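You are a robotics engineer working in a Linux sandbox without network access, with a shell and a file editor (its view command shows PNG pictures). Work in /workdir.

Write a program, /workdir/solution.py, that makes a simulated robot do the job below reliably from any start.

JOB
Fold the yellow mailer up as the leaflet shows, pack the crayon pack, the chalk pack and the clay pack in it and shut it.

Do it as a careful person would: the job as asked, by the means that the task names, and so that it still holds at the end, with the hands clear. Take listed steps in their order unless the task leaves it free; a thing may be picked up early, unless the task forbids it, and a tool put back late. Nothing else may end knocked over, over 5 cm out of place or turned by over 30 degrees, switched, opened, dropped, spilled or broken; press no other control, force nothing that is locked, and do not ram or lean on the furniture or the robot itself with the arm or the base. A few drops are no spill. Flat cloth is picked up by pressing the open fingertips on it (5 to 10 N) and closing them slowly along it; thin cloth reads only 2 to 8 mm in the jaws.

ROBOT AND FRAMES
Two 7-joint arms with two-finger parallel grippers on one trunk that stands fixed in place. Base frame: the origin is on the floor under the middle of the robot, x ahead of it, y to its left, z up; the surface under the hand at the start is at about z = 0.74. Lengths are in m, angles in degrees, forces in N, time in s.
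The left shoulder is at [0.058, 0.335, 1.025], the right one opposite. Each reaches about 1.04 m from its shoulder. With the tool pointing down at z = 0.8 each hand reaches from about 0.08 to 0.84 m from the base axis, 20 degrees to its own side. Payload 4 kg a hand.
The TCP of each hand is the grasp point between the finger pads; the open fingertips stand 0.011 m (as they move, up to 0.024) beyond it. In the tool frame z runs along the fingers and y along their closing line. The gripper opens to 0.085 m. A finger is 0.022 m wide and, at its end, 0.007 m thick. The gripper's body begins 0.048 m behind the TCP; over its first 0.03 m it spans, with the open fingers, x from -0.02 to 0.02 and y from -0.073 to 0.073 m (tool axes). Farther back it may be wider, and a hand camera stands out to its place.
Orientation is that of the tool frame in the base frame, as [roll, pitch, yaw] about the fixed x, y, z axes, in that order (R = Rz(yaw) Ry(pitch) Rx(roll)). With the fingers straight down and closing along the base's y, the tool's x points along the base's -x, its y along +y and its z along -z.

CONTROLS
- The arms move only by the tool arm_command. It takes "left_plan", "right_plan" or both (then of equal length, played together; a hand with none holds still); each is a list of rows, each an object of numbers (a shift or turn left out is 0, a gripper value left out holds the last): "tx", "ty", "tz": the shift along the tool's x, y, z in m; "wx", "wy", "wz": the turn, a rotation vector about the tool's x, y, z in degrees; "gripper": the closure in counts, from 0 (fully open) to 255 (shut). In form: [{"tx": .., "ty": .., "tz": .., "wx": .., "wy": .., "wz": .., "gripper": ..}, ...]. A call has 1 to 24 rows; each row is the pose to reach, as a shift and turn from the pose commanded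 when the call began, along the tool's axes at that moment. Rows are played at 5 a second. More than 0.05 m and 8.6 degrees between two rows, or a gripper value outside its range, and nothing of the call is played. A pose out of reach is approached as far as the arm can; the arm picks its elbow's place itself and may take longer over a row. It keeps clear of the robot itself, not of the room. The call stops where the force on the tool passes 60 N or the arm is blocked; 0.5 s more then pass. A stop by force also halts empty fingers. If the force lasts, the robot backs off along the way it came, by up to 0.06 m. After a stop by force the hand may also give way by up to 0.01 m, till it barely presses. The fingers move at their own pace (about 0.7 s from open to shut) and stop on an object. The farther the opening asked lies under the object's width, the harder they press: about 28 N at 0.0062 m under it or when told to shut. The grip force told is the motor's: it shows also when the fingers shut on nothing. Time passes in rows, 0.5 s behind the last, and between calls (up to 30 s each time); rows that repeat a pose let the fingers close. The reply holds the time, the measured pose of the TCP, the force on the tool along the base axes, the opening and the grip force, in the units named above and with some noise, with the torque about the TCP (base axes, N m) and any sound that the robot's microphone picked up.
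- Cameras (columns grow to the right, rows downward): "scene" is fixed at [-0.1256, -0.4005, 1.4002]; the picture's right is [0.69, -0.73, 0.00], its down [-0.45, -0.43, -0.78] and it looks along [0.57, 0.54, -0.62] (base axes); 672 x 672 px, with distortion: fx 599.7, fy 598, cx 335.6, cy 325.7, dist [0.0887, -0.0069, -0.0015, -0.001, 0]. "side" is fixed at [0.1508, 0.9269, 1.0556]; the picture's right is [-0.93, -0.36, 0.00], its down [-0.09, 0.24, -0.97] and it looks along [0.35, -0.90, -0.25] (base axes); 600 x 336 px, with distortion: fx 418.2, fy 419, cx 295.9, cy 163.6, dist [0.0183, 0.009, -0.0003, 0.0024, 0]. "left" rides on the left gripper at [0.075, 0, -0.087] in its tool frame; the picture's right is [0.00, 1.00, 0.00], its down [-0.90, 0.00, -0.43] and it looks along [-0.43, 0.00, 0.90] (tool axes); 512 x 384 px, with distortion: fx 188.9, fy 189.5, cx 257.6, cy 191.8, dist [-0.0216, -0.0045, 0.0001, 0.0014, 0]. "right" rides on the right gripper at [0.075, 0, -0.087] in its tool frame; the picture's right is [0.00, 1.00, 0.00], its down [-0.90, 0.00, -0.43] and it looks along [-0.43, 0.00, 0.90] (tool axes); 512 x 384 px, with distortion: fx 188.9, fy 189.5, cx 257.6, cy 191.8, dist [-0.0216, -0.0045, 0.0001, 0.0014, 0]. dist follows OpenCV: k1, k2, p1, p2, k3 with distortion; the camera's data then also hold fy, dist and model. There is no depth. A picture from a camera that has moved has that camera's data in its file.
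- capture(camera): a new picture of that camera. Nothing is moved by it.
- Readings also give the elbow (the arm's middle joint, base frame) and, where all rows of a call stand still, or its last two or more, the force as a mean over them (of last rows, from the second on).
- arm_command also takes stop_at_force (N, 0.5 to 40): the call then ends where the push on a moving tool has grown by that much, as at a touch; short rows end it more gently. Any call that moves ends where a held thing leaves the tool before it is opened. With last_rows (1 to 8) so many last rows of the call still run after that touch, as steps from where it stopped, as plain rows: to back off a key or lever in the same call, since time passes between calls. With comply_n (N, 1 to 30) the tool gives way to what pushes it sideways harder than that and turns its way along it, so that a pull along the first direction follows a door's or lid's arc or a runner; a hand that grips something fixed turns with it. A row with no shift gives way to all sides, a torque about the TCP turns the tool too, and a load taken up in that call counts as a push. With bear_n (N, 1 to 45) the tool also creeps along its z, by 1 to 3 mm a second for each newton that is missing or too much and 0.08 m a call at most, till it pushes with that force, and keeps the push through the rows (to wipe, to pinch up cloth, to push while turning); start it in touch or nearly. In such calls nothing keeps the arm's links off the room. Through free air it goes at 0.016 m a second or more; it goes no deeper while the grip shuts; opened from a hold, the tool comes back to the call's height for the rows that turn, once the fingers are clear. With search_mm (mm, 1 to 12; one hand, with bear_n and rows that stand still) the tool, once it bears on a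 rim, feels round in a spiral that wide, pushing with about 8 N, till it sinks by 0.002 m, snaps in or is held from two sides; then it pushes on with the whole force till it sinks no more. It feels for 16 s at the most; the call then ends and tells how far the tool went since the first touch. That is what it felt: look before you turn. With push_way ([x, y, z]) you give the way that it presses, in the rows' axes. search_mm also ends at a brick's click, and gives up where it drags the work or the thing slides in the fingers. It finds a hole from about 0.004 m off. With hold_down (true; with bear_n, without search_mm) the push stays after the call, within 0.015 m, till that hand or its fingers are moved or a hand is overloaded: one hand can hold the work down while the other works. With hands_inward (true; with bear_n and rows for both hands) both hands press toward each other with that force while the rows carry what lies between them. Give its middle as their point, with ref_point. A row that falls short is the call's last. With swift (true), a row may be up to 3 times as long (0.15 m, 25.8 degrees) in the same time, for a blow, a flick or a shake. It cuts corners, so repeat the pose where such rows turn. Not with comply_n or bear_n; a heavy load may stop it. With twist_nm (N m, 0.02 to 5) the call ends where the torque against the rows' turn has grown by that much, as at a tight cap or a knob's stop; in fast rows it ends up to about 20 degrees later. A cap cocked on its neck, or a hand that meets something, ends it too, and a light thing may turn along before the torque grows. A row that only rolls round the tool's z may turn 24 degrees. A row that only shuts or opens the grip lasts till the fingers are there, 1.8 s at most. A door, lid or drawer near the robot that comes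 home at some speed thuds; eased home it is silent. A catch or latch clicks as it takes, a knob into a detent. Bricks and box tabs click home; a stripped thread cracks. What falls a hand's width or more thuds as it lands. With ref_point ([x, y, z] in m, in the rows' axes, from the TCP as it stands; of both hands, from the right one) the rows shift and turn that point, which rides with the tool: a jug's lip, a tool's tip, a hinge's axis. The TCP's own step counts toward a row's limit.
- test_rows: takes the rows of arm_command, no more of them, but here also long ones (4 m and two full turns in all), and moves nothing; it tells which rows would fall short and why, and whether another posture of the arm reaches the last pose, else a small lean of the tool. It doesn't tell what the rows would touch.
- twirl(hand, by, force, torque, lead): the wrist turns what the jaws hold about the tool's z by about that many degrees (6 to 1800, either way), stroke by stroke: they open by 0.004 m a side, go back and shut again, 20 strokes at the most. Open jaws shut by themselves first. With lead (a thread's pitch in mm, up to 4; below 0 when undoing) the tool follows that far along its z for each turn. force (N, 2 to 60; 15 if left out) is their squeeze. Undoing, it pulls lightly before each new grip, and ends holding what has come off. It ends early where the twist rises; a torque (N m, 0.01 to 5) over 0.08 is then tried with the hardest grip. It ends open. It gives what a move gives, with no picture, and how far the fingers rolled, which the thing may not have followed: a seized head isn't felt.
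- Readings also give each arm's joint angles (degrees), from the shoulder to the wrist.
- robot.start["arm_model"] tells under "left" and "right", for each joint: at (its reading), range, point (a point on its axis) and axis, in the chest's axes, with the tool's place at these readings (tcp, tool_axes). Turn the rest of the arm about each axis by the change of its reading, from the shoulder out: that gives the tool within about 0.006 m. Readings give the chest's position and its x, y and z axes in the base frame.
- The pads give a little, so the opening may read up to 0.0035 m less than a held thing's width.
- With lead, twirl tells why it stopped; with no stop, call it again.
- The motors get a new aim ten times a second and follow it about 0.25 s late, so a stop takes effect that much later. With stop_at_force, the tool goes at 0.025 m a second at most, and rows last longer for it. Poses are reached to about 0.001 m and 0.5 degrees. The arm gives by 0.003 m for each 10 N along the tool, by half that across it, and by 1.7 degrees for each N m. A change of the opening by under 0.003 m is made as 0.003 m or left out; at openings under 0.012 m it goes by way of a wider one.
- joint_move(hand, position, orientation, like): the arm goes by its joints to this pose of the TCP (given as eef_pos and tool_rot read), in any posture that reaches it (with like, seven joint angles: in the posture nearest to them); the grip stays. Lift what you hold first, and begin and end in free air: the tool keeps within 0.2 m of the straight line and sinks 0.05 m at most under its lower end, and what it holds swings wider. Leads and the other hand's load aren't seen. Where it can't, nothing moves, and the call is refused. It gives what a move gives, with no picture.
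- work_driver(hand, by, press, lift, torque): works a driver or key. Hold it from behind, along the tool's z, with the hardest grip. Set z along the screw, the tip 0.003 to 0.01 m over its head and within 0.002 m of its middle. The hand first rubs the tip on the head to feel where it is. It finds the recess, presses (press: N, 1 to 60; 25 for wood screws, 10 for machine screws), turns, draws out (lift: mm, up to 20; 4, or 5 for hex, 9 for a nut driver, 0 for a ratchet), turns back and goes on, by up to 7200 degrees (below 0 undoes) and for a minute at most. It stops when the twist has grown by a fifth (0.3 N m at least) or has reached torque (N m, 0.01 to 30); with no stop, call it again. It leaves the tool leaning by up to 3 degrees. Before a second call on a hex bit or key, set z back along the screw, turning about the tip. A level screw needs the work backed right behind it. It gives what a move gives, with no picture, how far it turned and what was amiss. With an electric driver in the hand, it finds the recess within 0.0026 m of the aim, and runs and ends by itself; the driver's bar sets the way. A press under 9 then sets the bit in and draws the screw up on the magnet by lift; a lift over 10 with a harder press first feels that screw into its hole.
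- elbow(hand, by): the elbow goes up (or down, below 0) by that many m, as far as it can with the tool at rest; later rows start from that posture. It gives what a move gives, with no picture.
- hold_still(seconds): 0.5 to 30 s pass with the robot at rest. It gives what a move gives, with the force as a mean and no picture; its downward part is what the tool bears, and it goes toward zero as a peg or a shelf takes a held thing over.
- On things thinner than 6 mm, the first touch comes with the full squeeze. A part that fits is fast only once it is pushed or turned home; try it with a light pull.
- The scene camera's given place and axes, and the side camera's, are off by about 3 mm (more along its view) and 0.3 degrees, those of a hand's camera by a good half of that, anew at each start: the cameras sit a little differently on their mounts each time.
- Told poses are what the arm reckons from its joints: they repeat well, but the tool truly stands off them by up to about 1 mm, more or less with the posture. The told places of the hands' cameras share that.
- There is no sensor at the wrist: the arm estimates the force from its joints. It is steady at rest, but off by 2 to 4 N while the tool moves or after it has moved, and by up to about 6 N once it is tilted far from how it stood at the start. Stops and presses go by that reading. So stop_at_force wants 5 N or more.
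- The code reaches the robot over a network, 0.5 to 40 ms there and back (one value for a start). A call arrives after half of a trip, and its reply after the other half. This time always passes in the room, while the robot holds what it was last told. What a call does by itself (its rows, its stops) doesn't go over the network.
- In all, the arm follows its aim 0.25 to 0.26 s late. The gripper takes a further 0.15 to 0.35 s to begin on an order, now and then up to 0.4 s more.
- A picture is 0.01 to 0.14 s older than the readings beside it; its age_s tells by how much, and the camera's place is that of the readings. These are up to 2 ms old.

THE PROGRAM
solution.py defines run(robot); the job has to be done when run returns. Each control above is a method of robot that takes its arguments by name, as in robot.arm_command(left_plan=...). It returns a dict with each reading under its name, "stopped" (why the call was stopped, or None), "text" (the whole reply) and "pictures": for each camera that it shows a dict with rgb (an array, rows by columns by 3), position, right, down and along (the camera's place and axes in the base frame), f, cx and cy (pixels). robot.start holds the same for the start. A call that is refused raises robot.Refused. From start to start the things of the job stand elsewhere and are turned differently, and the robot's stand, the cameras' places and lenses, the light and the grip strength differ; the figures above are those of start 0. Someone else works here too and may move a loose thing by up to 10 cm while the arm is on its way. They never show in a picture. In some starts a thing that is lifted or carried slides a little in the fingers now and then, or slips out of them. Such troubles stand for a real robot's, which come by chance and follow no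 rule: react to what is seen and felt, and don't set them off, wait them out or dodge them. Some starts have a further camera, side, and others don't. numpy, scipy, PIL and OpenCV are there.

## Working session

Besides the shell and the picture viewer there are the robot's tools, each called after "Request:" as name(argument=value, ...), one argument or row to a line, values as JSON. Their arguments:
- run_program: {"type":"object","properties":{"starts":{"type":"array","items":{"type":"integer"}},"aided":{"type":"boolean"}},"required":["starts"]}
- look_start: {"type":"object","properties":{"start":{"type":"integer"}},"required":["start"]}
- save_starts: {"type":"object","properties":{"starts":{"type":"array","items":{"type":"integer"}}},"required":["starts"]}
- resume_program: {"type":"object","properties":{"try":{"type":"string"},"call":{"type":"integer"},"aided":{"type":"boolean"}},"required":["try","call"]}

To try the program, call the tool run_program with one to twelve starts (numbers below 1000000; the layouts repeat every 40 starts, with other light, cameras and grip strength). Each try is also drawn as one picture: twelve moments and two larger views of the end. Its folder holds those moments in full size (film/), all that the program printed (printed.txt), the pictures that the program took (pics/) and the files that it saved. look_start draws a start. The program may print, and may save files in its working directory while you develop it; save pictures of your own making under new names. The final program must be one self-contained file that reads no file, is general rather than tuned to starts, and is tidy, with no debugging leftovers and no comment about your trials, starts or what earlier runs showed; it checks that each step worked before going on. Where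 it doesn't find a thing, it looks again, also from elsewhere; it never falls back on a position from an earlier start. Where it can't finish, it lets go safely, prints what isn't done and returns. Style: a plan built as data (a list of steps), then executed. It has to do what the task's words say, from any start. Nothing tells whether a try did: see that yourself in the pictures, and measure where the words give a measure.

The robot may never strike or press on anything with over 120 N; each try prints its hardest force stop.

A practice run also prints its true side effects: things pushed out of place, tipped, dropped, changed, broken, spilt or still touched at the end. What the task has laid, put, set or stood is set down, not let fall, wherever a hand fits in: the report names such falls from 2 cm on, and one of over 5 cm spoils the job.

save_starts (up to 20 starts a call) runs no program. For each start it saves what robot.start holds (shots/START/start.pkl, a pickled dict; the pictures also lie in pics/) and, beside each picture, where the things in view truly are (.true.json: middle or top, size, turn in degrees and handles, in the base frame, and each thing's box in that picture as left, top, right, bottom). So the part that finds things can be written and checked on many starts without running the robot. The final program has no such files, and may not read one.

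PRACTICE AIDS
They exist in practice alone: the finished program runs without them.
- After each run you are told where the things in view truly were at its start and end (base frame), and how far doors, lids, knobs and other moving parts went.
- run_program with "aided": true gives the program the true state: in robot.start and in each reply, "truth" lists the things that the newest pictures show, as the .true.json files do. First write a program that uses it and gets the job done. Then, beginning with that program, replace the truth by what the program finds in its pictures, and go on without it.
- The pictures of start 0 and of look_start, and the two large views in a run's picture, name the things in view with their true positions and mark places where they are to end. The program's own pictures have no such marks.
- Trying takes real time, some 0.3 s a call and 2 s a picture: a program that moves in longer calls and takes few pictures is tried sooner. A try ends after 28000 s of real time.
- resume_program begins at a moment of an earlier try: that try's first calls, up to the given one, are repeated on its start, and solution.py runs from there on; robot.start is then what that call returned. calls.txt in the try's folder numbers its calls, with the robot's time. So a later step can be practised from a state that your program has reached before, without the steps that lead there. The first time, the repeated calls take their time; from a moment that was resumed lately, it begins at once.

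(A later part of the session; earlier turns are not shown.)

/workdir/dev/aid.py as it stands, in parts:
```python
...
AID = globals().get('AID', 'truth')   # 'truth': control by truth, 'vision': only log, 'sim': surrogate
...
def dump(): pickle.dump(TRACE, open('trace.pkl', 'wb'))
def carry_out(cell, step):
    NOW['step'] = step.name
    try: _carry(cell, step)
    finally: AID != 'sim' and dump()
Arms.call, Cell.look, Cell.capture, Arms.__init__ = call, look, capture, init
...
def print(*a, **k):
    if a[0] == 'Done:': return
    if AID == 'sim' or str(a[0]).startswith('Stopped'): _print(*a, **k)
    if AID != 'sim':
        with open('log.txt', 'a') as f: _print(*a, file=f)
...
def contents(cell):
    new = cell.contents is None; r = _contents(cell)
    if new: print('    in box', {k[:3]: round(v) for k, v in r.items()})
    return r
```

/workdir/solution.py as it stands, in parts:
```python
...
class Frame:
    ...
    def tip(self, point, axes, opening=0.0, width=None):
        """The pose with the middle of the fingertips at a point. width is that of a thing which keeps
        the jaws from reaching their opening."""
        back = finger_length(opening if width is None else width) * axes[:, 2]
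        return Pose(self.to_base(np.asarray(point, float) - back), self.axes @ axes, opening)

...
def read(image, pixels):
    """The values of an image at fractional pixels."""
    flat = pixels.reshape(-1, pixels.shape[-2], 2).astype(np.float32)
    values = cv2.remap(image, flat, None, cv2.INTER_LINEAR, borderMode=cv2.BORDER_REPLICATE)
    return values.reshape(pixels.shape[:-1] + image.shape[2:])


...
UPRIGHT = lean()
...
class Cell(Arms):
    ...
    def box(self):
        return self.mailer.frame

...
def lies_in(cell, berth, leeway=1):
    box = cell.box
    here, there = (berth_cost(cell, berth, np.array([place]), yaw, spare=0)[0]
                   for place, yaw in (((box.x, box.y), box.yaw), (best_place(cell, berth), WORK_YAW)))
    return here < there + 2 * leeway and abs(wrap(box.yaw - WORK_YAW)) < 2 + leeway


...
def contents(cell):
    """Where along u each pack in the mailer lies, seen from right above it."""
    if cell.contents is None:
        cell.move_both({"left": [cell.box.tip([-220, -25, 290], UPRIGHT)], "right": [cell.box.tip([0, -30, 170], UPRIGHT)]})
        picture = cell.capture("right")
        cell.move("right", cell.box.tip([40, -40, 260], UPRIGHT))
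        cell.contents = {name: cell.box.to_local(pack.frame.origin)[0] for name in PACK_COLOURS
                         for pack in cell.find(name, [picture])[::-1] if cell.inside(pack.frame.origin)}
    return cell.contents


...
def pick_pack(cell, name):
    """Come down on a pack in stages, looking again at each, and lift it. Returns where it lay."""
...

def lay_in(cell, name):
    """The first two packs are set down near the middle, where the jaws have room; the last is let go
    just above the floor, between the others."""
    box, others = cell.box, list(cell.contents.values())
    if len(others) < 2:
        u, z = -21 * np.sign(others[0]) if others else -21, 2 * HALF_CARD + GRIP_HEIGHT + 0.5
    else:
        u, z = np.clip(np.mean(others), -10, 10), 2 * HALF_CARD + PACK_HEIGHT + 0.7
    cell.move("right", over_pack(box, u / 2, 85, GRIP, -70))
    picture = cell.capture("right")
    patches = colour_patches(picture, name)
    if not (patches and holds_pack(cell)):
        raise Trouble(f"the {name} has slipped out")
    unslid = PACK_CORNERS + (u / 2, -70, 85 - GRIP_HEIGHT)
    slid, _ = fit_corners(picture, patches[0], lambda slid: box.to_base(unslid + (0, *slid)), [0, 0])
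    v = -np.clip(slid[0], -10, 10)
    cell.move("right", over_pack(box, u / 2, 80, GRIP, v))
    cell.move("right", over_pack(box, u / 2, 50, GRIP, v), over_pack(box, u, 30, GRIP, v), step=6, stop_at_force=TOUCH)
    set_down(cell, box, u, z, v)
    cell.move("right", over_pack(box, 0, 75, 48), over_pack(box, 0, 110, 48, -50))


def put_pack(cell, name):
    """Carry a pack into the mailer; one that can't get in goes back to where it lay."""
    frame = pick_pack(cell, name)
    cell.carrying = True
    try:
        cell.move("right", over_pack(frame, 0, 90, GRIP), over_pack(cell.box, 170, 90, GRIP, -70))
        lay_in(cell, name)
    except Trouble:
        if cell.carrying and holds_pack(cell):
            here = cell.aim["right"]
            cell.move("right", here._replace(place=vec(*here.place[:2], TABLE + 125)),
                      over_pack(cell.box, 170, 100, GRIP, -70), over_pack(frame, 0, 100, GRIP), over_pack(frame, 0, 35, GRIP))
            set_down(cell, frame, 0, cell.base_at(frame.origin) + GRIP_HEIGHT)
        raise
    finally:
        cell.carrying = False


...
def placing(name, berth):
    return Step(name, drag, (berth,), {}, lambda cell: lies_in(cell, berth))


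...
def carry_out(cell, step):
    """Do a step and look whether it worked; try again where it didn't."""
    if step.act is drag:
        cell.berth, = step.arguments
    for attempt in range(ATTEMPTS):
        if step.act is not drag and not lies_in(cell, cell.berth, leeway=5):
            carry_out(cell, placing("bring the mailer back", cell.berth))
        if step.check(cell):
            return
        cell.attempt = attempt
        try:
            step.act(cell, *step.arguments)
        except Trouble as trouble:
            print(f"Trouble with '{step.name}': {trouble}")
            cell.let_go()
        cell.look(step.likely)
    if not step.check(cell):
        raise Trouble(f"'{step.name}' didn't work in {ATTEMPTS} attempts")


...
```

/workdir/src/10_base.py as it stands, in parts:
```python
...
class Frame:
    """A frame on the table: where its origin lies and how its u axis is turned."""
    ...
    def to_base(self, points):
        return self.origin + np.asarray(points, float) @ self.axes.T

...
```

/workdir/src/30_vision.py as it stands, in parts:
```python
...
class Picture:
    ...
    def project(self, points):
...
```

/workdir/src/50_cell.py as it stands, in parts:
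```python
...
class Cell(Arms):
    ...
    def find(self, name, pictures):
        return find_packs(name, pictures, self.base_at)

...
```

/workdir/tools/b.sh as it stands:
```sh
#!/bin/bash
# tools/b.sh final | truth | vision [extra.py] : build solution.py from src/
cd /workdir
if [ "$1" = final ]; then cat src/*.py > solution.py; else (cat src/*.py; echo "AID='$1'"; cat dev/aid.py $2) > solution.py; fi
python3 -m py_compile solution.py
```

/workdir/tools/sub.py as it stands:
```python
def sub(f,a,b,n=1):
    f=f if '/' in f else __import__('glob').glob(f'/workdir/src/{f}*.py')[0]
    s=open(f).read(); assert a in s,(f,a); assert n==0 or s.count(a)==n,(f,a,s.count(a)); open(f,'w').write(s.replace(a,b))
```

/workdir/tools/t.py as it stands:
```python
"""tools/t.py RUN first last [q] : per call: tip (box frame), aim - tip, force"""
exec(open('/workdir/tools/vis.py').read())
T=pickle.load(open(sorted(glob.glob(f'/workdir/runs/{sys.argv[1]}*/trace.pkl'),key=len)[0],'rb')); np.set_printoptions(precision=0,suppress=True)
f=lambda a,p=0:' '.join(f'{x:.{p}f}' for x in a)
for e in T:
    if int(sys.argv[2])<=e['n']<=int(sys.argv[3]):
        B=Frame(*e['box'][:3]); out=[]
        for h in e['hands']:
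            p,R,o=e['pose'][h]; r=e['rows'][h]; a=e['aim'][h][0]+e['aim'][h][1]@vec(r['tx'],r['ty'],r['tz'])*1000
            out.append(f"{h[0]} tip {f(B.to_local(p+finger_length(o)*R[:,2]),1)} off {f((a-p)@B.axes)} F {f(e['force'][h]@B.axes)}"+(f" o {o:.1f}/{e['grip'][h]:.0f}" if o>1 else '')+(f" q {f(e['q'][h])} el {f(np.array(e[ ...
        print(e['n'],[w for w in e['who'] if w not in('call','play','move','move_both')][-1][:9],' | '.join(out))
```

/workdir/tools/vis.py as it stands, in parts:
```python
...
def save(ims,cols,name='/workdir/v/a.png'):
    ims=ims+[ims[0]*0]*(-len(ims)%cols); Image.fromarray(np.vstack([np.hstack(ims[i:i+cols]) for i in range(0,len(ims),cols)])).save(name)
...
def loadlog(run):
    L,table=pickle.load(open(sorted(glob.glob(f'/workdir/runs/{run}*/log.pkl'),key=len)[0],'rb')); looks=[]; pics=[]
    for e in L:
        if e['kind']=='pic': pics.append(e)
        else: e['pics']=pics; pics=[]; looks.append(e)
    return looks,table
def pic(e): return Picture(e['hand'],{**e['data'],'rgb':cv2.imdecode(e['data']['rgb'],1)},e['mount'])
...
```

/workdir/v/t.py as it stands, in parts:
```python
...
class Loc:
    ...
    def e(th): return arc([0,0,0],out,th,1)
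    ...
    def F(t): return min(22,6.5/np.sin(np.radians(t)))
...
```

```bash
cd /workdir; python3 - <<'E'
exec(open('tools/sub.py').read())
sub('90','''        if step.act is not drag and not lies_in(cell, cell.berth, leeway=5):
            carry_out(cell, placing("bring the mailer back", cell.berth))
        if step.check(cell):
            return
''','''        if step.check(cell):
            return
        if step.act is not drag and not lies_in(cell, cell.berth, leeway=4 if attempt < 2 else 1):
            carry_out(cell, placing("bring the mailer back", cell.berth))
''')
sub('75','''def lay_in(cell, name):''','''def lay_in(cell, name, others):''')
sub('75','''    box, others = cell.box, list(cell.contents.values())
''','''    box = cell.box
''')
sub('75','''    frame = pick_pack(cell, name)
    cell.carrying = True''','''    others = list(contents(cell).values())
    frame = pick_pack(cell, name)
    cell.carrying = True''')
sub('75',"lay_in(cell, name)\n","lay_in(cell, name, others)\n")
sub('75',"cell.box.tip([40, -40, 260], UPRIGHT)","cell.box.tip([110, -40, 270], UPRIGHT)")
sub('dev/aid.py',"    finally: AID != 'sim' and dump()","    except Trouble: raise\n    except Exception: print('Stopped BUG', traceback.format_exc()[-900:]); raise\n    finally: AID != 'sim' and dump()")
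E
tools/b.sh vision; python3 - <<'E'
import ast,builtins
src=open('/workdir/solution.py').read(); t=ast.parse(src)
names={n.id for n in ast.walk(t) if isinstance(n,ast.Name) and isinstance(n.ctx,ast.Store)}|{n.name for n in ast.walk(t) if isinstance(n,(ast.FunctionDef,ast.ClassDef))}|{a.arg for n in ast.walk(t) if isinstance(n,ast.arguments) for a in n.args+n.kwonlyargs+[x for x in (n.vararg,n.kwarg) if x]}|{(a.asname or a.name) for n in ast.walk(t) if isinstance(n,(ast.Import,ast.ImportFrom)) for a in n.names}|{n.name for n in ast.walk(t) if isinstance(n,ast.ExceptHandler)}
print({n.id for n in ast.walk(t) if isinstance(n,ast.Name)}-names-set(dir(builtins)))
E
```

```text
{'SAVED'}
```

Request:
run_program(
  starts=[4,28,26,5],
  aided=true,
)

```text
start 4: the program ran to its end; ended at 693 s after 459 calls; force stops 1, the hardest at 60 N; side effects: none; picture: runs/062_start4/film.png
truly, at the start (base frame, m): yellow mailer middle [0.351, 0.32, 0.741], turned -83.0 degrees; crayon pack middle [0.348, -0.045, 0.753], turned -80.0 degrees; yellow mailer inside top [0.355, 0.321, 0.743], turned -83.0 degrees; chalk pack middle [0.428, -0.037, 0.753], turned -89.0 degrees; clay pack middle [0.507, -0.029, 0.753], turned -81.0 degrees; art goods tray middle [0.428, -0.037, 0.747], turned -84.0 degrees; yellow mailer right inner wall middle [0.375, 0.134, 0.741], turned to -0.0 degrees (shut 90.0, open 0.0); yellow mailer left lid wing middle [0.491, 0.443, 0.741], turned to 0.0 degrees (shut 90.0, open 0.0); yellow mailer lid middle [0.505, 0.34, 0.741], turned to -0.0 degrees (shut 90.0, open 0.0); yellow mailer right wall top middle [0.371, 0.165, 0.741], turned to -0.0 degrees (shut 90.0, open 0.0); yellow mailer left back ear middle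 [0.413, 0.44, 0.741], turned to 0.0 degrees (shut 90.0, open 0.0); yellow mailer tuck flap middle [0.577, 0.35, 0.741], turned to -0.0 degrees (shut 90.0, open 0.0); yellow mailer back wall middle [0.429, 0.33, 0.741], turned to -0.0 degrees (shut 90.0, open 0.0); yellow mailer right outer wall middle [0.367, 0.198, 0.741], turned to -0.0 degrees (shut 90.0, open 0.0); yellow mailer left outer wall middle [0.335, 0.442, 0.741], turned to -0.0 degrees (shut 90.0, open 0.0); yellow mailer right front ear middle [0.289, 0.2, 0.741], turned to -0.0 degrees (shut 90.0, open 0.0)
truly, at the end (base frame, m): yellow mailer middle [0.461, 0.191, 0.741], turned -94.0 degrees; crayon pack middle [0.463, 0.241, 0.751], turned -4.0 degrees; yellow mailer inside top [0.465, 0.191, 0.743], turned -94.0 degrees; chalk pack middle [0.455, 0.141, 0.751], turned -5.0 degrees; clay pack middle [0.507, -0.029, 0.753], turned -81.0 degrees; yellow mailer tuck flap middle [0.505, 0.187, 0.92], turned to 21.4 degrees (shut 90.0, open 0.0); yellow mailer right lid wing middle [0.485, 0.108, 0.849], turned to 93.2 degrees (shut 90.0, open 0.0); yellow mailer lid middle [0.512, 0.187, 0.848], turned to -1.3 degrees (shut 90.0, open 0.0); yellow mailer right wall top middle [0.454, 0.101, 0.8], turned to 94.0 degrees (shut 90.0, open 0.0); yellow mailer left lid wing middle [0.497, 0.269, 0.849], turned to 93.4 degrees (shut 90.0, open 0.0); yellow mailer right front ear middle [0.427, 0.103, 0.769], turned to 89.4 degrees (shut 90.0, open 0.0); yellow mailer right outer wall middle [0.454, 0.098, 0.771], turned to 89.5 degrees (shut 90.0, open 0.0); yellow mailer right inner wall middle [0.454, 0.105, 0.771], turned to 85.3 degrees (shut 90.0, open 0.0); yellow mailer right back ear middle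 [0.482, 0.099, 0.77], turned to 89.4 degrees (shut 90.0, open 0.0); yellow mailer front wall middle [0.412, 0.194, 0.771], turned to 90.1 degrees (shut 90.0, open 0.0); yellow mailer left wall top middle [0.468, 0.281, 0.8], turned to 94.8 degrees (shut 90.0, open 0.0)
truly, parts that move: yellow mailer right inner wall turns from 90 (shut) to 0 (open) degrees: -0 at the start, -5.2 to 99.1 on the way, 85.3 at the end; yellow mailer left lid wing turns from 90 (shut) to 0 (open) degrees: 0 at the start, 0 to 172 on the way, 93.4 at the end; yellow mailer lid turns from 90 (shut) to 0 (open) degrees: -0 at the start, -10.5 to 13.9 on the way, -1.3 at the end; yellow mailer right wall top turns from 90 (shut) to 0 (open) degrees: -0 at the start, -0 to 111.5 on the way, 94 at the end; yellow mailer left back ear turns from 90 (shut) to 0 (open) degrees: 0 at the start, -16.3 to 172 on the way, 89.4 at the end; yellow mailer tuck flap turns from 90 (shut) to 0 (open) degrees: -0 at the start, -0 to 48.9 on the way, 21.4 at the end; yellow mailer back wall turns from 90 (shut) to 0 (open) degrees: -0 at the start, -0 to 145 on the way, 89.3 at the end; yellow mailer right outer wall turns from 90 (shut) to 0 (open) degrees: -0 at the start, -0.1 to 97.1 on the way, 89.5 at the end
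Stopped: 'push the chalk pack aside' didn't work in 4 attempts. Not done: push the chalk pack aside; pack the clay pack; fold the tuck flap; shut the lid.

start 28: the program ran to its end; ended at 820 s after 573 calls; force stops 0; side effects: none; picture: runs/062_start28/film.png
truly, at the start (base frame, m): yellow mailer middle [0.506, 0.163, 0.741], turned -110.0 degrees; crayon pack middle [0.517, -0.156, 0.753], turned -82.0 degrees; yellow mailer inside top [0.51, 0.161, 0.743], turned -110.0 degrees; chalk pack middle [0.597, -0.151, 0.753], turned -91.0 degrees; clay pack middle [0.677, -0.145, 0.753], turned -83.0 degrees; yellow mailer left front ear middle [0.471, 0.293, 0.741], turned to -0.0 degrees (shut 90.0, open 0.0); yellow mailer left outer wall middle [0.548, 0.278, 0.741], turned to -0.0 degrees (shut 90.0, open 0.0); yellow mailer front wall middle [0.433, 0.189, 0.741], turned to 0.0 degrees (shut 90.0, open 0.0); yellow mailer left wall top middle [0.559, 0.309, 0.741], turned to -0.0 degrees (shut 90.0, open 0.0); yellow mailer left back ear middle [0.616, 0.241, 0.741], turned to 0.0 degrees (shut 90.0, open 0.0); yellow mailer left inner wall middle [0.569, 0.339, 0.741], turned to -0.0 degrees (shut 90.0, open 0.0); yellow mailer back wall middle [0.581, 0.136, 0.741], turned to -0.0 degrees (shut 90.0, open 0.0); yellow mailer right inner wall middle [0.443, -0.014, 0.741], turned to -0.0 degrees (shut 90.0, open 0.0); art goods tray middle [0.597, -0.151, 0.747], turned -86.0 degrees; yellow mailer right wall top middle [0.454, 0.016, 0.741], turned to -0.0 degrees (shut 90.0, open 0.0); yellow mailer right front ear middle [0.397, 0.084, 0.741], turned to -0.0 degrees (shut 90.0, open 0.0)
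truly, at the end (base frame, m): yellow mailer middle [0.458, 0.136, 0.741], turned -96.0 degrees; crayon pack middle [0.465, 0.189, 0.751], turned -6.0 degrees; yellow mailer inside top [0.462, 0.135, 0.743], turned -96.0 degrees; chalk pack middle [0.456, 0.083, 0.751], turned 2.0 degrees; clay pack middle [0.46, 0.132, 0.751], turned -7.0 degrees; yellow mailer left wall top middle [0.467, 0.226, 0.8], turned to 94.0 degrees (shut 90.0, open 0.0); yellow mailer right wall top middle [0.448, 0.046, 0.8], turned to 94.1 degrees (shut 90.0, open 0.0); yellow mailer left lid wing middle [0.468, 0.216, 0.777], turned to 93.5 degrees (shut 90.0, open 0.0); yellow mailer right lid wing middle [0.451, 0.055, 0.777], turned to 92.7 degrees (shut 90.0, open 0.0); yellow mailer left outer wall middle [0.468, 0.229, 0.771], turned to 89.6 degrees (shut 90.0, open 0.0); yellow mailer right outer wall middle [0.448, 0.043, 0.771], turned to 89.6 degrees (shut 90.0, open 0.0); yellow mailer left inner wall middle [0.467, 0.222, 0.771], turned to 85.3 degrees (shut 90.0, open 0.0); yellow mailer right inner wall middle [0.449, 0.05, 0.771], turned to 85.2 degrees (shut 90.0, open 0.0); yellow mailer left front ear middle [0.439, 0.228, 0.77], turned to 89.4 degrees (shut 90.0, open 0.0); yellow mailer right front ear middle [0.42, 0.049, 0.77], turned to 89.4 degrees (shut 90.0, open 0.0); yellow mailer right back ear middle [0.475, 0.043, 0.769], turned to 89.4 degrees (shut 90.0, open 0.0)
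truly, parts that move: yellow mailer left front ear turns from 90 (shut) to 0 (open) degrees: -0 at the start, -24 to 172 on the way, 89.4 at the end; yellow mailer left outer wall turns from 90 (shut) to 0 (open) degrees: -0 at the start, -0.1 to 90.5 on the way, 89.6 at the end; yellow mailer front wall turns from 90 (shut) to 0 (open) degrees: 0 at the start, 0 to 146.1 on the way, 89.1 at the end; yellow mailer left wall top turns from 90 (shut) to 0 (open) degrees: -0 at the start, -0 to 108.7 on the way, 94 at the end; yellow mailer left back ear turns from 90 (shut) to 0 (open) degrees: 0 at the start, -13.9 to 172 on the way, 89.4 at the end; yellow mailer left inner wall turns from 90 (shut) to 0 (open) degrees: -0 at the start, -0.1 to 109.6 on the way, 85.3 at the end; yellow mailer back wall turns from 90 (shut) to 0 (open) degrees: -0 at the start, -0 to 144 on the way, 91.3 at the end; yellow mailer right inner wall turns from 90 (shut) to 0 (open) degrees: -0 at the start, -15.6 to 108 on the way, 85.2 at the end

start 26: the program ran to its end; ended at 657 s after 438 calls; force stops 0; side effects: none; picture: runs/062_start26/film.png
truly, at the start (base frame, m): yellow mailer middle [0.348, 0.149, 0.741], turned -90.0 degrees; crayon pack middle [0.288, -0.15, 0.753], turned -91.0 degrees; yellow mailer inside top [0.352, 0.149, 0.743], turned -90.0 degrees; chalk pack middle [0.368, -0.158, 0.753], turned -100.0 degrees; clay pack middle [0.448, -0.165, 0.753], turned -92.0 degrees; green plug middle [0.477, -0.327, 0.746], turned -90.0 degrees; green plug middle [0.477, -0.353, 0.746], turned -90.0 degrees; art goods tray middle [0.368, -0.158, 0.747], turned -95.0 degrees; green lead middle [0.591, -0.34, 0.743]; blue plug middle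 [0.477, -0.387, 0.746], turned -90.0 degrees; blue plug middle [0.477, -0.413, 0.746], turned -90.0 degrees; yellow mailer back wall middle [0.427, 0.149, 0.741], turned to -0.0 degrees (shut 90.0, open 0.0); yellow mailer lid middle [0.503, 0.148, 0.741], turned to -0.0 degrees (shut 90.0, open 0.0); blue lead middle [0.591, -0.4, 0.743]; yellow mailer right back ear middle [0.424, 0.037, 0.741], turned to 0.0 degrees (shut 90.0, open 0.0); yellow mailer right lid wing middle [0.502, 0.045, 0.741], turned to 0.0 degrees (shut 90.0, open 0.0)
truly, at the end (base frame, m): yellow mailer middle [0.467, 0.13, 0.741], turned -95.0 degrees; crayon pack middle [0.468, 0.182, 0.751], turned -4.0 degrees; yellow mailer inside top [0.471, 0.13, 0.743], turned -95.0 degrees; chalk pack middle [0.46, 0.08, 0.751], turned -1.0 degrees; clay pack middle [0.448, -0.165, 0.753], turned -92.0 degrees; yellow mailer tuck flap middle [0.511, 0.126, 0.92], turned to 21.2 degrees (shut 90.0, open 0.0); yellow mailer right lid wing middle [0.489, 0.047, 0.849], turned to 93.3 degrees (shut 90.0, open 0.0); yellow mailer lid middle [0.518, 0.126, 0.848], turned to -1.3 degrees (shut 90.0, open 0.0); yellow mailer right wall top middle [0.459, 0.04, 0.8], turned to 94.0 degrees (shut 90.0, open 0.0); yellow mailer left lid wing middle [0.503, 0.208, 0.849], turned to 93.4 degrees (shut 90.0, open 0.0); yellow mailer right front ear middle [0.431, 0.043, 0.769], turned to 89.4 degrees (shut 90.0, open 0.0); yellow mailer right outer wall middle [0.458, 0.037, 0.771], turned to 89.5 degrees (shut 90.0, open 0.0); yellow mailer right inner wall middle [0.459, 0.044, 0.771], turned to 85.2 degrees (shut 90.0, open 0.0); yellow mailer right back ear middle [0.487, 0.038, 0.77], turned to 89.4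 degrees (shut 90.0, open 0.0); yellow mailer left wall top middle [0.474, 0.22, 0.8], turned to 94.0 degrees (shut 90.0, open 0.0); yellow mailer front wall middle [0.418, 0.134, 0.771], turned to 90.4 degrees (shut 90.0, open 0.0)
truly, parts that move: yellow mailer back wall turns from 90 (shut) to 0 (open) degrees: -0 at the start, -0 to 144.9 on the way, 89.3 at the end; yellow mailer lid turns from 90 (shut) to 0 (open) degrees: -0 at the start, -11.3 to 13.9 on the way, -1.3 at the end; yellow mailer right back ear turns from 90 (shut) to 0 (open) degrees: 0 at the start, -16.2 to 172 on the way, 89.4 at the end; yellow mailer right lid wing turns from 90 (shut) to 0 (open) degrees: 0 at the start, 0 to 172 on the way, 93.3 at the end; yellow mailer left lid wing turns from 90 (shut) to 0 (open) degrees: 0 at the start, 0 to 172 on the way, 93.4 at the end; yellow mailer left back ear turns from 90 (shut) to 0 (open) degrees: 0 at the start, -16.1 to 172 on the way, 89.4 at the end; yellow mailer left wall top turns from 90 (shut) to 0 (open) degrees: -0 at the start, -0 to 110.2 on the way, 94 at the end; yellow mailer left outer wall turns from 90 (shut) to 0 (open) degrees: -0 at the start, -0.1 to 90.5 on the way, 89.5 at the end
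Stopped: 'push the chalk pack aside' didn't work in 4 attempts. Not done: push the chalk pack aside; pack the clay pack; fold the tuck flap; shut the lid.

start 5: the program ran to its end; ended at 670 s after 439 calls; force stops 0; side effects: none; picture: runs/062_start5/film.png
truly, at the start (base frame, m): yellow mailer middle [0.426, 0.06, 0.741], turned -112.0 degrees; crayon pack middle [0.413, -0.281, 0.753], turned -74.0 degrees; yellow mailer inside top [0.43, 0.058, 0.743], turned -112.0 degrees; chalk pack middle [0.492, -0.264, 0.753], turned -83.0 degrees; clay pack middle [0.57, -0.247, 0.753], turned -75.0 degrees; yellow mailer left back ear middle [0.539, 0.134, 0.741], turned to 0.0 degrees (shut 90.0, open 0.0); yellow mailer left outer wall middle [0.472, 0.174, 0.741], turned to -0.0 degrees (shut 90.0, open 0.0); yellow mailer left wall top middle [0.484, 0.204, 0.741], turned to -0.0 degrees (shut 90.0, open 0.0); yellow mailer left lid wing middle [0.609, 0.098, 0.741], turned to 0.0 degrees (shut 90.0, open 0.0); yellow mailer left inner wall middle [0.496, 0.234, 0.741], turned to -0.0 degrees (shut 90.0, open 0.0); yellow mailer back wall middle [0.499, 0.03, 0.741], turned to -0.0 degrees (shut 90.0, open 0.0); yellow mailer lid middle [0.57, 0.002, 0.741], turned to -0.0 degrees (shut 90.0, open 0.0); yellow mailer left front ear middle [0.396, 0.192, 0.741], turned to -0.0 degrees (shut 90.0, open 0.0); yellow mailer front wall middle [0.353, 0.089, 0.741], turned to 0.0 degrees (shut 90.0, open 0.0); yellow mailer tuck flap middle [0.638, -0.025, 0.741], turned to -0.0 degrees (shut 90.0, open 0.0); yellow mailer right back ear middle [0.456, -0.072, 0.741], turned to 0.0 degrees (shut 90.0, open 0.0)
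truly, at the end (base frame, m): yellow mailer middle [0.462, 0.131, 0.741], turned -95.0 degrees; crayon pack middle [0.464, 0.183, 0.751], turned -5.0 degrees; yellow mailer inside top [0.466, 0.13, 0.743], turned -95.0 degrees; chalk pack middle [0.455, 0.082, 0.751], turned 0.0 degrees; clay pack middle [0.57, -0.247, 0.753], turned -75.0 degrees; yellow mailer tuck flap middle [0.503, 0.127, 0.918], turned to 29.8 degrees (shut 90.0, open 0.0); yellow mailer right lid wing middle [0.486, 0.048, 0.849], turned to 93.4 degrees (shut 90.0, open 0.0); yellow mailer lid middle [0.513, 0.127, 0.848], turned to -1.3 degrees (shut 90.0, open 0.0); yellow mailer right wall top middle [0.455, 0.041, 0.8], turned to 93.7 degrees (shut 90.0, open 0.0); yellow mailer left lid wing middle [0.499, 0.209, 0.849], turned to 93.9 degrees (shut 90.0, open 0.0); yellow mailer right front ear middle [0.428, 0.043, 0.769], turned to 89.4 degrees (shut 90.0, open 0.0); yellow mailer right outer wall middle [0.455, 0.037, 0.771], turned to 89.5 degrees (shut 90.0, open 0.0); yellow mailer right inner wall middle [0.455, 0.045, 0.771], turned to 85.5 degrees (shut 90.0, open 0.0); yellow mailer right back ear middle [0.483, 0.039, 0.77], turned to 89.4 degrees (shut 90.0, open 0.0); yellow mailer front wall middle [0.414, 0.135, 0.771], turned to 90.2 degrees (shut 90.0, open 0.0); yellow mailer left wall top middle [0.47, 0.221, 0.8], turned to 94.1 degrees (shut 90.0, open 0.0)
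truly, parts that move: yellow mailer left back ear turns from 90 (shut) to 0 (open) degrees: 0 at the start, -15.3 to 172 on the way, 89.4 at the end; yellow mailer left outer wall turns from 90 (shut) to 0 (open) degrees: -0 at the start, -0.1 to 90.4 on the way, 89.5 at the end; yellow mailer left wall top turns from 90 (shut) to 0 (open) degrees: -0 at the start, -0 to 109.3 on the way, 94.1 at the end; yellow mailer left lid wing turns from 90 (shut) to 0 (open) degrees: 0 at the start, 0 to 172 on the way, 93.9 at the end; yellow mailer left inner wall turns from 90 (shut) to 0 (open) degrees: -0 at the start, -0.1 to 109.8 on the way, 85.2 at the end; yellow mailer back wall turns from 90 (shut) to 0 (open) degrees: -0 at the start, -0 to 144.7 on the way, 89.4 at the end; yellow mailer lid turns from 90 (shut) to 0 (open) degrees: -0 at the start, -12.9 to 14.2 on the way, -1.3 at the end; yellow mailer left front ear turns from 90 (shut) to 0 (open) degrees: -0 at the start, -21.9 to 172 on the way, 89.4 at the end
Stopped: 'push the chalk pack aside' didn't work in 4 attempts. Not done: push the chalk pack aside; pack the clay pack; fold the tuck flap; shut the lid.
```

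```bash
cd /workdir; python3 - <<'E'
import glob,re
for d in sorted(glob.glob('/workdir/runs/062*')):
    L=open(d+'/log.txt').read().split('\n'); print('==',d[-8:]); prev=''; 
    for l in L:
        m=re.match(r'\[(\d+) \d+s F(\d+)\] ([^:]*):.*q([\d.]+) \[([^\]]*)\](.*)',l)
        if m:
            if m[3]==prev or float(m[4])<0.75 or int(m[2])>55 or m[6].strip(): print(re.sub(r' +',' ',l)[:150])
            prev=m[3]
        elif 'heard: click' not in l and 'packs' not in l: print(l.strip()[:130])
E
```

```text
== _start26
[163 225s F43] fold the right front ear in: [449.2 217.7 -96. ] fw=58 tuck=22 rfe=93 riw=22 lfe=-8 | q1.00 [-0.6 1.9 0.6] rfe-5
[175 248s F42] fold the right back ear in: [448.4 217.7 -96. ] bw=57 rfe=93 rbe=93 | q1.00 [-0.2 1.1 0.7] rfe-5
[189 271s F34] fold the left front ear in: [447.8 217. -96. ] rfe=93 lfe=94 | q1.00 [-0.3 0.9 0.7] rfe-4
[218 320s F45] push the walls upright: [447. 216. -95.] fw=74 bw=77 rfe=93 | q1.00 [-0.4 1.1 -0.2] rfe-4 lfe-4
[232 348s F44] roll the right side over: [446. 216.3 -95. ] fw=70 bw=71 rfe=93 rbe=73 row=47 rwt=62 riw=3 lfe=94 | q1.00 [-0.2 0.9 -0. ] rfe-5 rbe+20 
[244] stopped in row 3 (right hand): the held thing left the tool; the commanded pose is now the measured one
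[258 392s F22] lock the right side: [448.4 218.9 -96. ] fw=81 bw=88 rbe=89 row=90 rwt=94 riw=85 | q1.00 [-2.4 1. 0.3] rfe-4 riw+11
[274 419s F35] roll the left side over: [447.2 218. -96. ] fw=91 rfe=89 riw=85 low=42 lwt=56 liw=22 | q1.00 [-2.2 3. 0.1] fw-9 rfe-6 riw+9 lwt-5 liw+7
[299 456s F34] lock the left side: [447.2 218. -96. ] fw=91 rfe=89 riw=85 lfe=90 low=90 lwt=94 liw=85 | q1.00 [-0.8 0.3 0.4] rfe-7 riw+9 lfe-5
[308 477s F3] bring the box near the packs: [468. 130. -95.] rfe=89 rbe=89 riw=85 lfe=90 lwt=94 | q1.00 [-1.2 1.6 0.3] rfe-8 rbe+4 riw+9 lfe-4
[320 495s F45] fold the right wing in: [467. 130.9 -95. ] lid=-1 rfe=89 rbe=89 rlw=93 riw=85 lfe=89 lwt=94 | q1.00 [-0.9 1.2 0.1] rfe-9 rbe+4 riw+9 lf
[333 516s F41] fold the left wing in: [466.7 129.9 -95. ] riw=85 lfe=89 lbe=89 llw=93 lwt=94 | q1.00 [-1.1 1.2 0.4] riw+9 lfe-4
in box {}
[356 549s F4] pack the crayon pack: [466.7 129.9 -95. ] rfe=89 riw=85 lfe=89 lwt=94 | q1.00 [-0.7 1.6 0.3] rfe-9 riw+9 lfe-4 lwt+4
in box {'cra': -20}
[366 563s F3] push the crayon pack aside: [466.7 129.9 -95. ] rfe=89 riw=85 lfe=89 lwt=94 | q1.00 [-0.9 0.8 0.2] rfe-8 riw+9 lfe-4 lwt+4
in box {'cra': -51}
[389 596s F4] pack the chalk pack: [467. 129.9 -95. ] rfe=89 riw=85 lfe=89 lwt=94 | q1.00 [-1.3 1.5 0.3] rfe-9 riw+7 lfe-5 lwt+5
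in box {'cra': -51, 'cha': 19}
[399 610s F2] push the chalk pack aside: [467. 129.9 -95. ] rfe=89 riw=85 lfe=89 lwt=94 | q1.00 [-1.2 1.2 0.3] rfe-9 riw+7 lfe-5 lwt+5
in box {'cra': -52, 'cha': 42}
[409 622s F4] push the chalk pack aside: [467. 129.9 -95. ] rfe=89 riw=85 lfe=89 lwt=94 | q1.00 [-1.3 1. 0.2] rfe-9 riw+7 lfe-5 lwt+5
in box {'cra': -51, 'cha': 42}
[419 636s F2] push the chalk pack aside: [467. 129.9 -95. ] rfe=89 riw=85 lfe=89 lwt=94 | q1.00 [-1.2 0.4 0.2] rfe-8 riw+7 lfe-6 lwt+5
in box {'cra': -52, 'cha': 43}
[429 648s F3] push the chalk pack aside: [467. 129.9 -95. ] tuck=21 rfe=89 riw=85 lfe=89 lwt=94 | q1.00 [-2. 0.9 0.4] rfe-8 riw+7 lfe-7 lwt+6
in box {'cra': -53, 'cha': 41}
Stopped: 'push the chalk pack aside' didn't work in 4 attempts. Not done: push the chalk pack aside; pack the clay pack; fold the 

== _start28
[87 108s F35] crease the tuck flap: [479. 209.9 -94. ] tuck=20 riw=19 | q1.00 [-0.4 -0.8 0.4] tuck-5
[117 144s F45] crease the front wall: [517.6 215.8 -95. ] fw=18 riw=19 liw=21 | q1.00 [-0.7 -0.3 -0.3] riw-4
[130 166s F42] fold the front wall up: [517.4 216.2 -95. ] fw=74 rfe=-9 row=0 riw=19 lfe=-9 liw=21 | q1.00 [-0.4 -0.5 -0.3] riw-4
[138 177s F9] bring the tuck flap within reach: [460.2 215. -95. ] riw=19 liw=21 | q1.00 [ 0. -0.3 -0.3] riw-4
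[181 256s F45] fold the right back ear in: [459.3 214.3 -95. ] bw=56 rfe=93 rbe=95 riw=19 liw=21 | q1.00 [ 0. -0. -0.3] rfe-4
[195 280s F33] fold the left front ear in: [459.2 213.7 -95. ] rfe=93 riw=19 lfe=94 liw=21 | q1.00 [-0.3 -0.5 -0.3] rfe-4
[225 329s F48] push the walls upright: [458.3 212.7 -95. ] fw=74 bw=75 rfe=93 riw=19 lfe=94 | q1.00 [-0. -0.2 -0.3] rfe-4
[240 356s F48] roll the right side over: [457.7 212.9 -95. ] fw=70 bw=71 rbe=75 row=47 rwt=60 riw=3 lfe=94 | q1.00 [ 0.7 -0.6 -0.1] rbe+19 rwt-12 riw+
[265 394s F23] lock the right side: [458.4 213.9 -96. ] fw=82 bw=88 rfe=89 rbe=89 row=90 rwt=94 riw=85 | q1.00 [-1.1 -1.1 -0.6] rfe-5 rbe+5 rwt+14
[281 423s F34] roll the left side over: [458.2 213.2 -96. ] fw=90 rfe=89 rwt=94 low=42 lwt=56 liw=25 | q1.00 [-0.4 -0.7 -0.5] fw-6 rfe-5 rwt+11
[306 458s F34] lock the left side: [457.2 213. -96. ] fw=90 rfe=89 rwt=94 lfe=90 lbe=90 low=90 lwt=94 liw=85 | q1.00 [-0. -0.8 -0.1] rfe-5 rwt+12 lfe-
[315 479s F3] bring the box near the packs: [468.8 130.8 -95. ] rfe=89 rbe=89 rwt=94 lfe=90 lwt=94 | q1.00 [ 0.2 -0.8 -0.1] rfe-5 rbe+5 rwt+10 lfe-5
[327 500s F44] fold the right wing in: [468.2 131.2 -95. ] rfe=89 rbe=89 rlw=94 rwt=94 riw=85 lwt=94 | q1.00 [-0. -0.1 0. ] rfe-5 rbe+5 rwt+10
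[341 522s F38] fold the left wing in: [467.7 130.9 -95. ] rfe=89 rwt=94 riw=85 lfe=89 lbe=89 llw=94 lwt=94 | q1.00 [-0. -1.1 0.1] rfe-6 rwt+11 lfe-4 l
in box {}
[364 551s F4] pack the crayon pack: [467.7 130.9 -95. ] rfe=89 rwt=94 riw=85 lfe=89 low=90 lwt=94 | q1.00 [ 0.3 -1.1 0.1] fw+4 rfe-6 rwt+11 lfe-5
in box {'cra': -21}
[374 565s F3] push the crayon pack aside: [467.7 130.9 -95. ] fw=90 rfe=89 rwt=94 riw=85 lfe=89 lwt=94 | q1.00 [-0. -0.8 0. ] fw+4 rfe-6 rwt+11 lfe-5 
in box {'cra': -51}
[397 596s F4] pack the chalk pack: [467.7 130.9 -95. ] fw=90 rfe=89 rwt=94 riw=85 lfe=89 lwt=94 | q1.00 [ 0. -0.7 0.2] fw+5 rfe-6 rwt+12 lfe-5 lwt+4
in box {'cra': -51}
Trouble with 'pack the chalk pack': the chalk pack is nowhere to be seen
[419 621s F3] pack the chalk pack: [467.7 131. -95. ] rfe=89 rwt=94 riw=85 lfe=89 lwt=94 | q1.00 [ 0.1 -1. 0. ] rfe-7 rwt+12 lfe-5 lwt+5
in box {'cra': -52}
Trouble with 'pack the chalk pack': the chalk pack is nowhere to be seen
[441 644s F3] pack the chalk pack: [467.7 131. -95. ] rfe=89 rwt=94 riw=85 lfe=89 lwt=94 | q1.00 [ 0. -1. 0.1] rfe-8 rwt+12 lfe-5 lwt+5
in box {'cra': -51}
Trouble with 'pack the chalk pack': the chalk pack is nowhere to be seen
[463 668s F3] pack the chalk pack: [467.7 131. -95. ] rfe=89 rwt=94 riw=85 lfe=89 lwt=94 | q1.00 [ 0.1 -1.1 0.2] rfe-8 rwt+13 lfe-5 lwt+5
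in box {'cra': -52, 'cha': 10}
[468] stopped in row 4 (right hand): the force on the tool changed by as much as was asked; the commanded pose now lies on the row
Trouble with 'push the chalk pack aside': the fingers don't get down beside the chalk pack
[477 684s F2] push the chalk pack aside: [467.8 130.8 -95. ] fw=90 rfe=89 rwt=94 riw=85 lfe=89 low=90 lwt=94 | q1.00 [ 0.1 -0. 0.1] rfe-9 rwt+13 lfe-5
in box {'cra': -51, 'cha': 12}
[482] stopped in row 4 (right hand): the force on the tool changed by as much as was asked; the commanded pose now lies on the row
Trouble with 'push the chalk pack aside': the fingers don't get down beside the chalk pack
[491 700s F3] push the chalk pack aside: [468.2 131.2 -95. ] fw=90 rwt=94 riw=85 lfe=89 lwt=94 | q1.00 [ 0.1 -0.5 0. ] fw+5 rwt+13 lfe-5 lwt+6
in box {'cra': -52, 'cha': 11}
[496] stopped in row 4 (right hand): the force on the tool changed by as much as was asked; the commanded pose now lies on the row
Trouble with 'push the chalk pack aside': the fingers don't get down beside the chalk pack
[505 719s F3] push the chalk pack aside: [468.4 131.4 -95. ] fw=90 tuck=20 rfe=89 rwt=94 lfe=89 lwt=94 | q1.00 [-0.1 -0.6 -0. ] fw+4 rfe-9 rwt+12 lfe-
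in box {'cra': -52}
[515 732s F3] push the chalk pack aside: [468.5 131.4 -95. ] fw=90 rfe=89 rwt=94 riw=85 lfe=89 lwt=94 | q1.00 [ 0. -0.5 -0. ] fw+5 rfe-9 rwt+12 riw-5 
in box {'cra': -52, 'cha': 57}
[544 767s F3] pack the clay pack: [468.2 131.4 -95. ] fw=90 tuck=20 rfe=89 rwt=94 riw=85 lfe=89 lwt=94 | q1.00 [-0.2 -0.6 0.2] fw+4 rfe-9 rwt+12 riw-5
in box {'cra': -52, 'cha': 57, 'cla': 5}
[555 786s F7] fold the tuck flap: [468.7 131.9 -95. ] fw=90 lid=1 tuck=59 rfe=89 rwt=94 riw=85 lfe=89 lwt=94 | q1.00 [ 0.2 0.2 -0.1] fw+4 rfe-8 rwt+13
[561] stopped in row 4 (right hand): the held thing left the tool; the commanded pose is now the measured one
[573 820s F11] shut the lid: [457.6 136. -96. ] fw=89 lid=92 tuck=88 rfe=89 rbe=89 rwt=94 riw=85 lfe=89 lwt=94 | q1.00 [ 1.2 4.5 -0.2] rfe-8 rbe+5 row

== 2_start4
[119 158s F49] crease the front wall: [389.8 303. -95. ] fw=29 | q1.00 [-0. 0.2 -0.1] fw-4
[185] stopped in row 20 (left hand): the force on the tool passed its limit at 60 N (the readings are from after the stop); the co
Trouble with 'fold the right back ear in': stopped in row 20 (left hand): the force on the tool passed its limit at 60 N (the read
[251 384s F41] roll the right side over: [428.1 303.3 -94. ] bw=70 rfe=93 rbe=70 row=46 rwt=56 riw=10 lfe=94 | q1.00 [ 0.6 -0.5 -0.3] rfe-5 rbe+18 rwt
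[293 457s F30] roll the left side over: [428. 302.9 -95. ] fw=90 lid=0 rwt=94 low=43 lwt=56 liw=24 | q1.00 [-0. 0. 0.1] fw-5
[319 496s F32] lock the left side: [428. 302.9 -95. ] fw=90 lid=0 row=90 rwt=94 lfe=89 lbe=89 low=90 lwt=95 liw=84 | q1.00 [-0.8 0.1 0.1] fw-8
[328 517s F3] bring the box near the packs: [462.4 190. -95. ] fw=90 bw=90 lid=0 rwt=94 liw=84 | q1.00 [-1.4 -0.3 0.5] fw-8 bw-5 lid+6 row-6
[340 537s F45] fold the right wing in: [461.5 191.1 -94. ] fw=90 lid=-1 rlw=93 row=90 rwt=94 lfe=89 | q1.00 [-1.3 -0.1 -0.2] fw-8 lid+5 row-7
[354 559s F32] fold the left wing in: [461. 190.9 -94. ] fw=90 lid=-1 rlw=93 row=90 rwt=94 lfe=89 lbe=89 llw=94 lwt=95 liw=84 | q1.00 [-1.3 -0.1 -0.3]
in box {}
[377 588s F3] pack the crayon pack: [461. 190.9 -94. ] fw=90 row=90 rwt=94 lfe=89 lwt=95 liw=84 | q1.00 [-1.2 -0.1 -0.3] fw-8 row-6 lfe-5
in box {'cra': -21}
[387 602s F2] push the crayon pack aside: [461. 190.9 -94. ] fw=90 row=90 rwt=94 lfe=89 lwt=95 liw=84 | q1.00 [-1.2 -0.1 -0.3] fw-8 row-6 lfe-5
in box {'cra': -51}
[410 631s F3] pack the chalk pack: [461. 190.9 -94. ] fw=90 rfe=89 row=90 rwt=94 lfe=89 lwt=95 liw=84 | q1.00 [-1.3 -0.2 -0.2] fw-8 row-6 lfe-6
in box {'cra': -51, 'cha': 18}
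[420 644s F2] push the chalk pack aside: [461. 190.9 -94. ] fw=90 rfe=89 row=90 rwt=94 lfe=89 lwt=95 liw=84 | q1.00 [-1.3 -0.1 -0.2] fw-9 row-6 lfe-6
in box {'cra': -51, 'cha': 40}
[430 658s F3] push the chalk pack aside: [461. 190.9 -94. ] fw=90 rfe=89 row=90 rwt=94 lfe=89 lwt=95 liw=84 | q1.00 [-1.4 0. -0.4] fw-9 row-7 lfe-7 lw
in box {'cra': -51, 'cha': 41}
[440 670s F2] push the chalk pack aside: [461. 190.9 -94. ] fw=90 rfe=89 row=90 rwt=94 lfe=89 lwt=95 liw=84 | q1.00 [-1.3 -0.1 -0.2] fw-8 row-7 lfe-8 
in box {'cra': -51, 'cha': 41}
[450 684s F3] push the chalk pack aside: [461. 190.9 -94. ] fw=90 rfe=89 row=90 rwt=94 lfe=89 lwt=95 liw=84 | q1.00 [-1. -0.3 -0.2] fw-9 row-7 lfe-8 l
in box {'cra': -52, 'cha': 40}
Stopped: 'push the chalk pack aside' didn't work in 4 attempts. Not done: push the chalk pack aside; pack the clay pack; fold the 

== 2_start5
[66 89s F26] crease the left inner wall: [421.4 212.8 -94. ] riw=18 liw=18 | q1.00 [-0.6 -0.3 -0.4] riw-5
[87 114s F35] crease the tuck flap: [418. 206.9 -92. ] tuck=31 riw=18 | q1.00 [-1. 0.1 -0.4] riw-4
[108 141s F48] crease the front wall: [418. 207. -92.] fw=19 riw=18 | q1.00 [-1.1 0.2 -0.4] riw-5
[121 163s F45] fold the front wall up: [417. 208. -92.] fw=74 rfe=-8 riw=18 lfe=-8 | q1.00 [-0.8 0. -0.5] riw-5
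[140 201s F40] fold the back wall up: [416.8 207.3 -92. ] bw=77 tuck=30 rbe=-4 riw=18 lbe=-4 | q1.00 [-0.9 0.3 -0.4] riw-4
[148 210s F8] bring the sides within reach: [449. 218. -95.] riw=18 liw=18 | q1.00 [-0.4 -0.2 -0.4] riw-4
[215 324s F45] push the walls upright: [446.5 216.7 -95. ] fw=73 bw=75 riw=18 | q1.00 [-0.7 1.4 -0.1] riw-4
[229 351s F44] roll the right side over: [445. 217.9 -95. ] bw=72 rbe=75 row=47 rwt=51 riw=24 lfe=94 | q1.00 [-0.3 -0.1 0.1] rbe+19
[254 394s F21] lock the right side: [445.9 218.9 -96. ] fw=82 bw=88 rbe=90 row=90 rwt=94 riw=85 lbe=89 | q1.00 [-0.7 0.2 -0.2] rbe+5 rwt+9 lbe+5
[270 422s F34] roll the left side over: [445.7 218. -96. ] fw=91 tuck=30 rwt=94 lbe=88 low=42 lwt=56 liw=22 | q1.00 [-1.2 1.5 -0.2] fw-9 rwt+9
[295 457s F34] lock the left side: [445.4 217. -96. ] fw=91 tuck=30 row=90 rwt=94 lfe=90 low=90 lwt=94 liw=85 | q1.00 [-0.7 0.2 -0. ] rwt+10
[304 477s F3] bring the box near the packs: [464.6 131. -95. ] fw=90 tuck=30 rbe=89 rlw=1 rwt=94 lwt=94 | q1.00 [-0.7 0.1 0.2] rbe+5 rwt+10
[317 499s F49] fold the right wing in: [463.5 130.9 -95. ] rbe=89 rlw=93 rwt=94 lwt=94 | q1.00 [-0.7 1.8 0.3] tuck+4 rbe+5 rwt+11
[330 521s F40] fold the left wing in: [462.2 130.9 -95. ] fw=90 bw=91 tuck=30 row=90 rwt=94 lfe=89 llw=94 lwt=94 | q1.00 [-0.4 0.4 0.3] lid-6 tuck+8 r
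in box {}
[353 552s F4] pack the crayon pack: [462.2 130.9 -95. ] fw=90 lid=-1 tuck=30 row=90 rwt=94 lfe=89 lwt=94 | q1.00 [-0.3 0.2 0.2] lid-7 tuck+8 rwt+11 lw
in box {'cra': -21}
[363 566s F4] push the crayon pack aside: [462.2 130.9 -95. ] fw=90 lid=-1 tuck=30 row=90 rwt=94 lfe=89 lwt=94 | q1.00 [-0.4 -0. 0.3] lid-6 tuck+7 rwt
in box {'cra': -52}
[386 596s F4] pack the chalk pack: [462.2 130.9 -95. ] lid=-1 tuck=30 rwt=94 lfe=89 lwt=94 | q1.00 [-0.4 -0.1 0.2] lid-6 tuck+8 rwt+12 lwt+5
in box {'cra': -52, 'cha': 10}
[391] stopped in row 4 (right hand): the force on the tool changed by as much as was asked; the commanded pose now lies on the row
Trouble with 'push the chalk pack aside': the fingers don't get down beside the chalk pack
[400 615s F3] push the chalk pack aside: [462.4 131. -95. ] lid=-1 tuck=30 rwt=94 lfe=89 lwt=94 | q1.00 [-0.5 -0.1 0.3] lid-6 tuck+7 rwt+12 lwt+5
in box {'cra': -53}
[410 629s F5] push the chalk pack aside: [462.5 130.9 -95. ] lid=-1 tuck=30 rwt=94 lfe=89 lwt=94 | q1.00 [-0.5 -0.2 0.2] lid-6 tuck+7 rwt+13 lwt+5
in box {'cra': -53}
[420 644s F4] push the chalk pack aside: [462.5 130.9 -95. ] lid=-1 tuck=30 rwt=94 lfe=89 low=90 lwt=94 | q1.00 [-0.6 0.2 0.2] lid-6 tuck+8 rwt+11 lwt
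in box {'cra': -52}
[430 658s F3] push the chalk pack aside: [462.5 130.9 -95. ] lid=-1 tuck=30 row=90 rwt=94 riw=86 lfe=89 lwt=94 | q1.00 [-0.9 0.1 0.3] lid-6 tuck+8 rwt
in box {'cra': -52}
Stopped: 'push the chalk pack aside' didn't work in 4 attempts. Not done: push the chalk pack aside; pack the clay pack; fold the 
```

```bash
cd /workdir; cat > tools/s.py <<'E'
"""tools/s.py RUN : terse summary: repeats, troubles, pose errors"""
import glob,re,sys
for d in sorted(glob.glob(f'/workdir/runs/{sys.argv[1]}*')):
    out=[]; prev=''; worst=0; last=''
    for l in open(d+'/log.txt').read().split('\n'):
        m=re.match(r'\[(\d+) (\d+)s F(\d+)\] ([^:]*):(.*?)\| q([\d.]+) \[([^\]]*)\](.*)',l)
        if m:
            name=re.sub(r'\b(the|pack|wall|in|up|over) ?','',m[4]).strip(); err=max(abs(float(x)) for x in m[7].split()[:2]); worst=max(worst,err)
            if m[4]==prev or m[4].startswith('bring the mailer'): out.append(f'{m[1]} again {name}')
            if float(m[6])<0.7 or err>3.5: out.append(f'{m[1]} {name} q{m[6]} err{err}')
            prev=m[4]; last=f'{m[1]} {m[2]}s {name} '+' '.join(re.findall(r'lid=\d+|tuck=\d+',m[5]))
        elif l.startswith(('Trouble','While')): out.append(re.sub(r"Trouble with |the |'","",l)[:95])
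        elif l.startswith('Stopped'): out.append(l[:l.find('Not done')][:400])
        elif 'thud' in l: out.append(l.strip()[:40])
        elif l.strip().startswith('packs'): packs=re.sub(r'[. ]+',' ',l.strip()[5:]).replace('[ ','[').replace(' ]',']')
    print('==',d.split('start')[-1],f'end {last} err{worst}',locals().pop('packs','')); out and print('   ','; '.join(out))
E
cat > v/p.py <<'E'
exec(open('/workdir/tools/vis.py').read())
ims=[]
for run in ('062_start26','062_start28','062_start4','062_start5'):
    L,t=loadlog(run); e=[e for e in L if 'chalk pack aside' in e['step']][-1]; p=pic(e['pics'][0]); B=Frame(*e['true'][:3])
    c=p.project(B.to_base([0,0,20])).astype(int); cr=lambda a:a[c[1]-45:c[1]+45,c[0]-75:c[0]+75]
    im=np.asarray(p.data['rgb']); ims.append(cv2.resize(cr(im),None,fx=2.4,fy=2.4))
    print(run[-2:],*[read(p.rgb,p.project(B.to_base([[u,v,19.8]])))[0].round().astype(int) for u,v in ((32,0),(45,-35),(67,-30),(67,30),(0,0),(-33,0),(80,0))])
save(ims,4)
E
python3 v/p.py; python3 tools/t.py 062_start4 180 185
```

```text
26 [108 117 148] [148 135 131] [212 204 213] [35 29 25] [162 122  36] [178  96  74] [60 43 10]
28 [91 94 41] [53 36 15] [72 50 14] [41 28  8] [48 42 37] [158 108  82] [56 36  8]
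t4 [40 48 76] [138 137 157] [127 114 126] [54 48 45] [114  83  23] [152 107  93] [35 24  6]
t5 [47 52 75] [110  95  75] [117  82  74] [34 29 30] [126  90  24] [149  78  57] [38 25  6]
180 hold_floo l tip -28.3 -24.0 132.2 off 0 -0 0 F -1 -1 1 | r tip 169.8 -69.5 132.4 off 0 -0 1 F 1 -1 -2
181 hold l tip -28.3 -0.0 9.8 off 0 -0 0 F -0 1 1
182 hold l tip -29.2 0.3 4.2 off -1 -3 -12 F -0 -1 32
183 hold l tip -29.2 0.3 4.1 off -1 -5 -17 F -1 1 44
184 fold_ear r tip 122.7 88.2 16.0 off -0 -2 0 F 3 -2 1
185 fold_ear r tip 55.5 41.0 17.4 off -1 6 -1 F -0 -1 1
```

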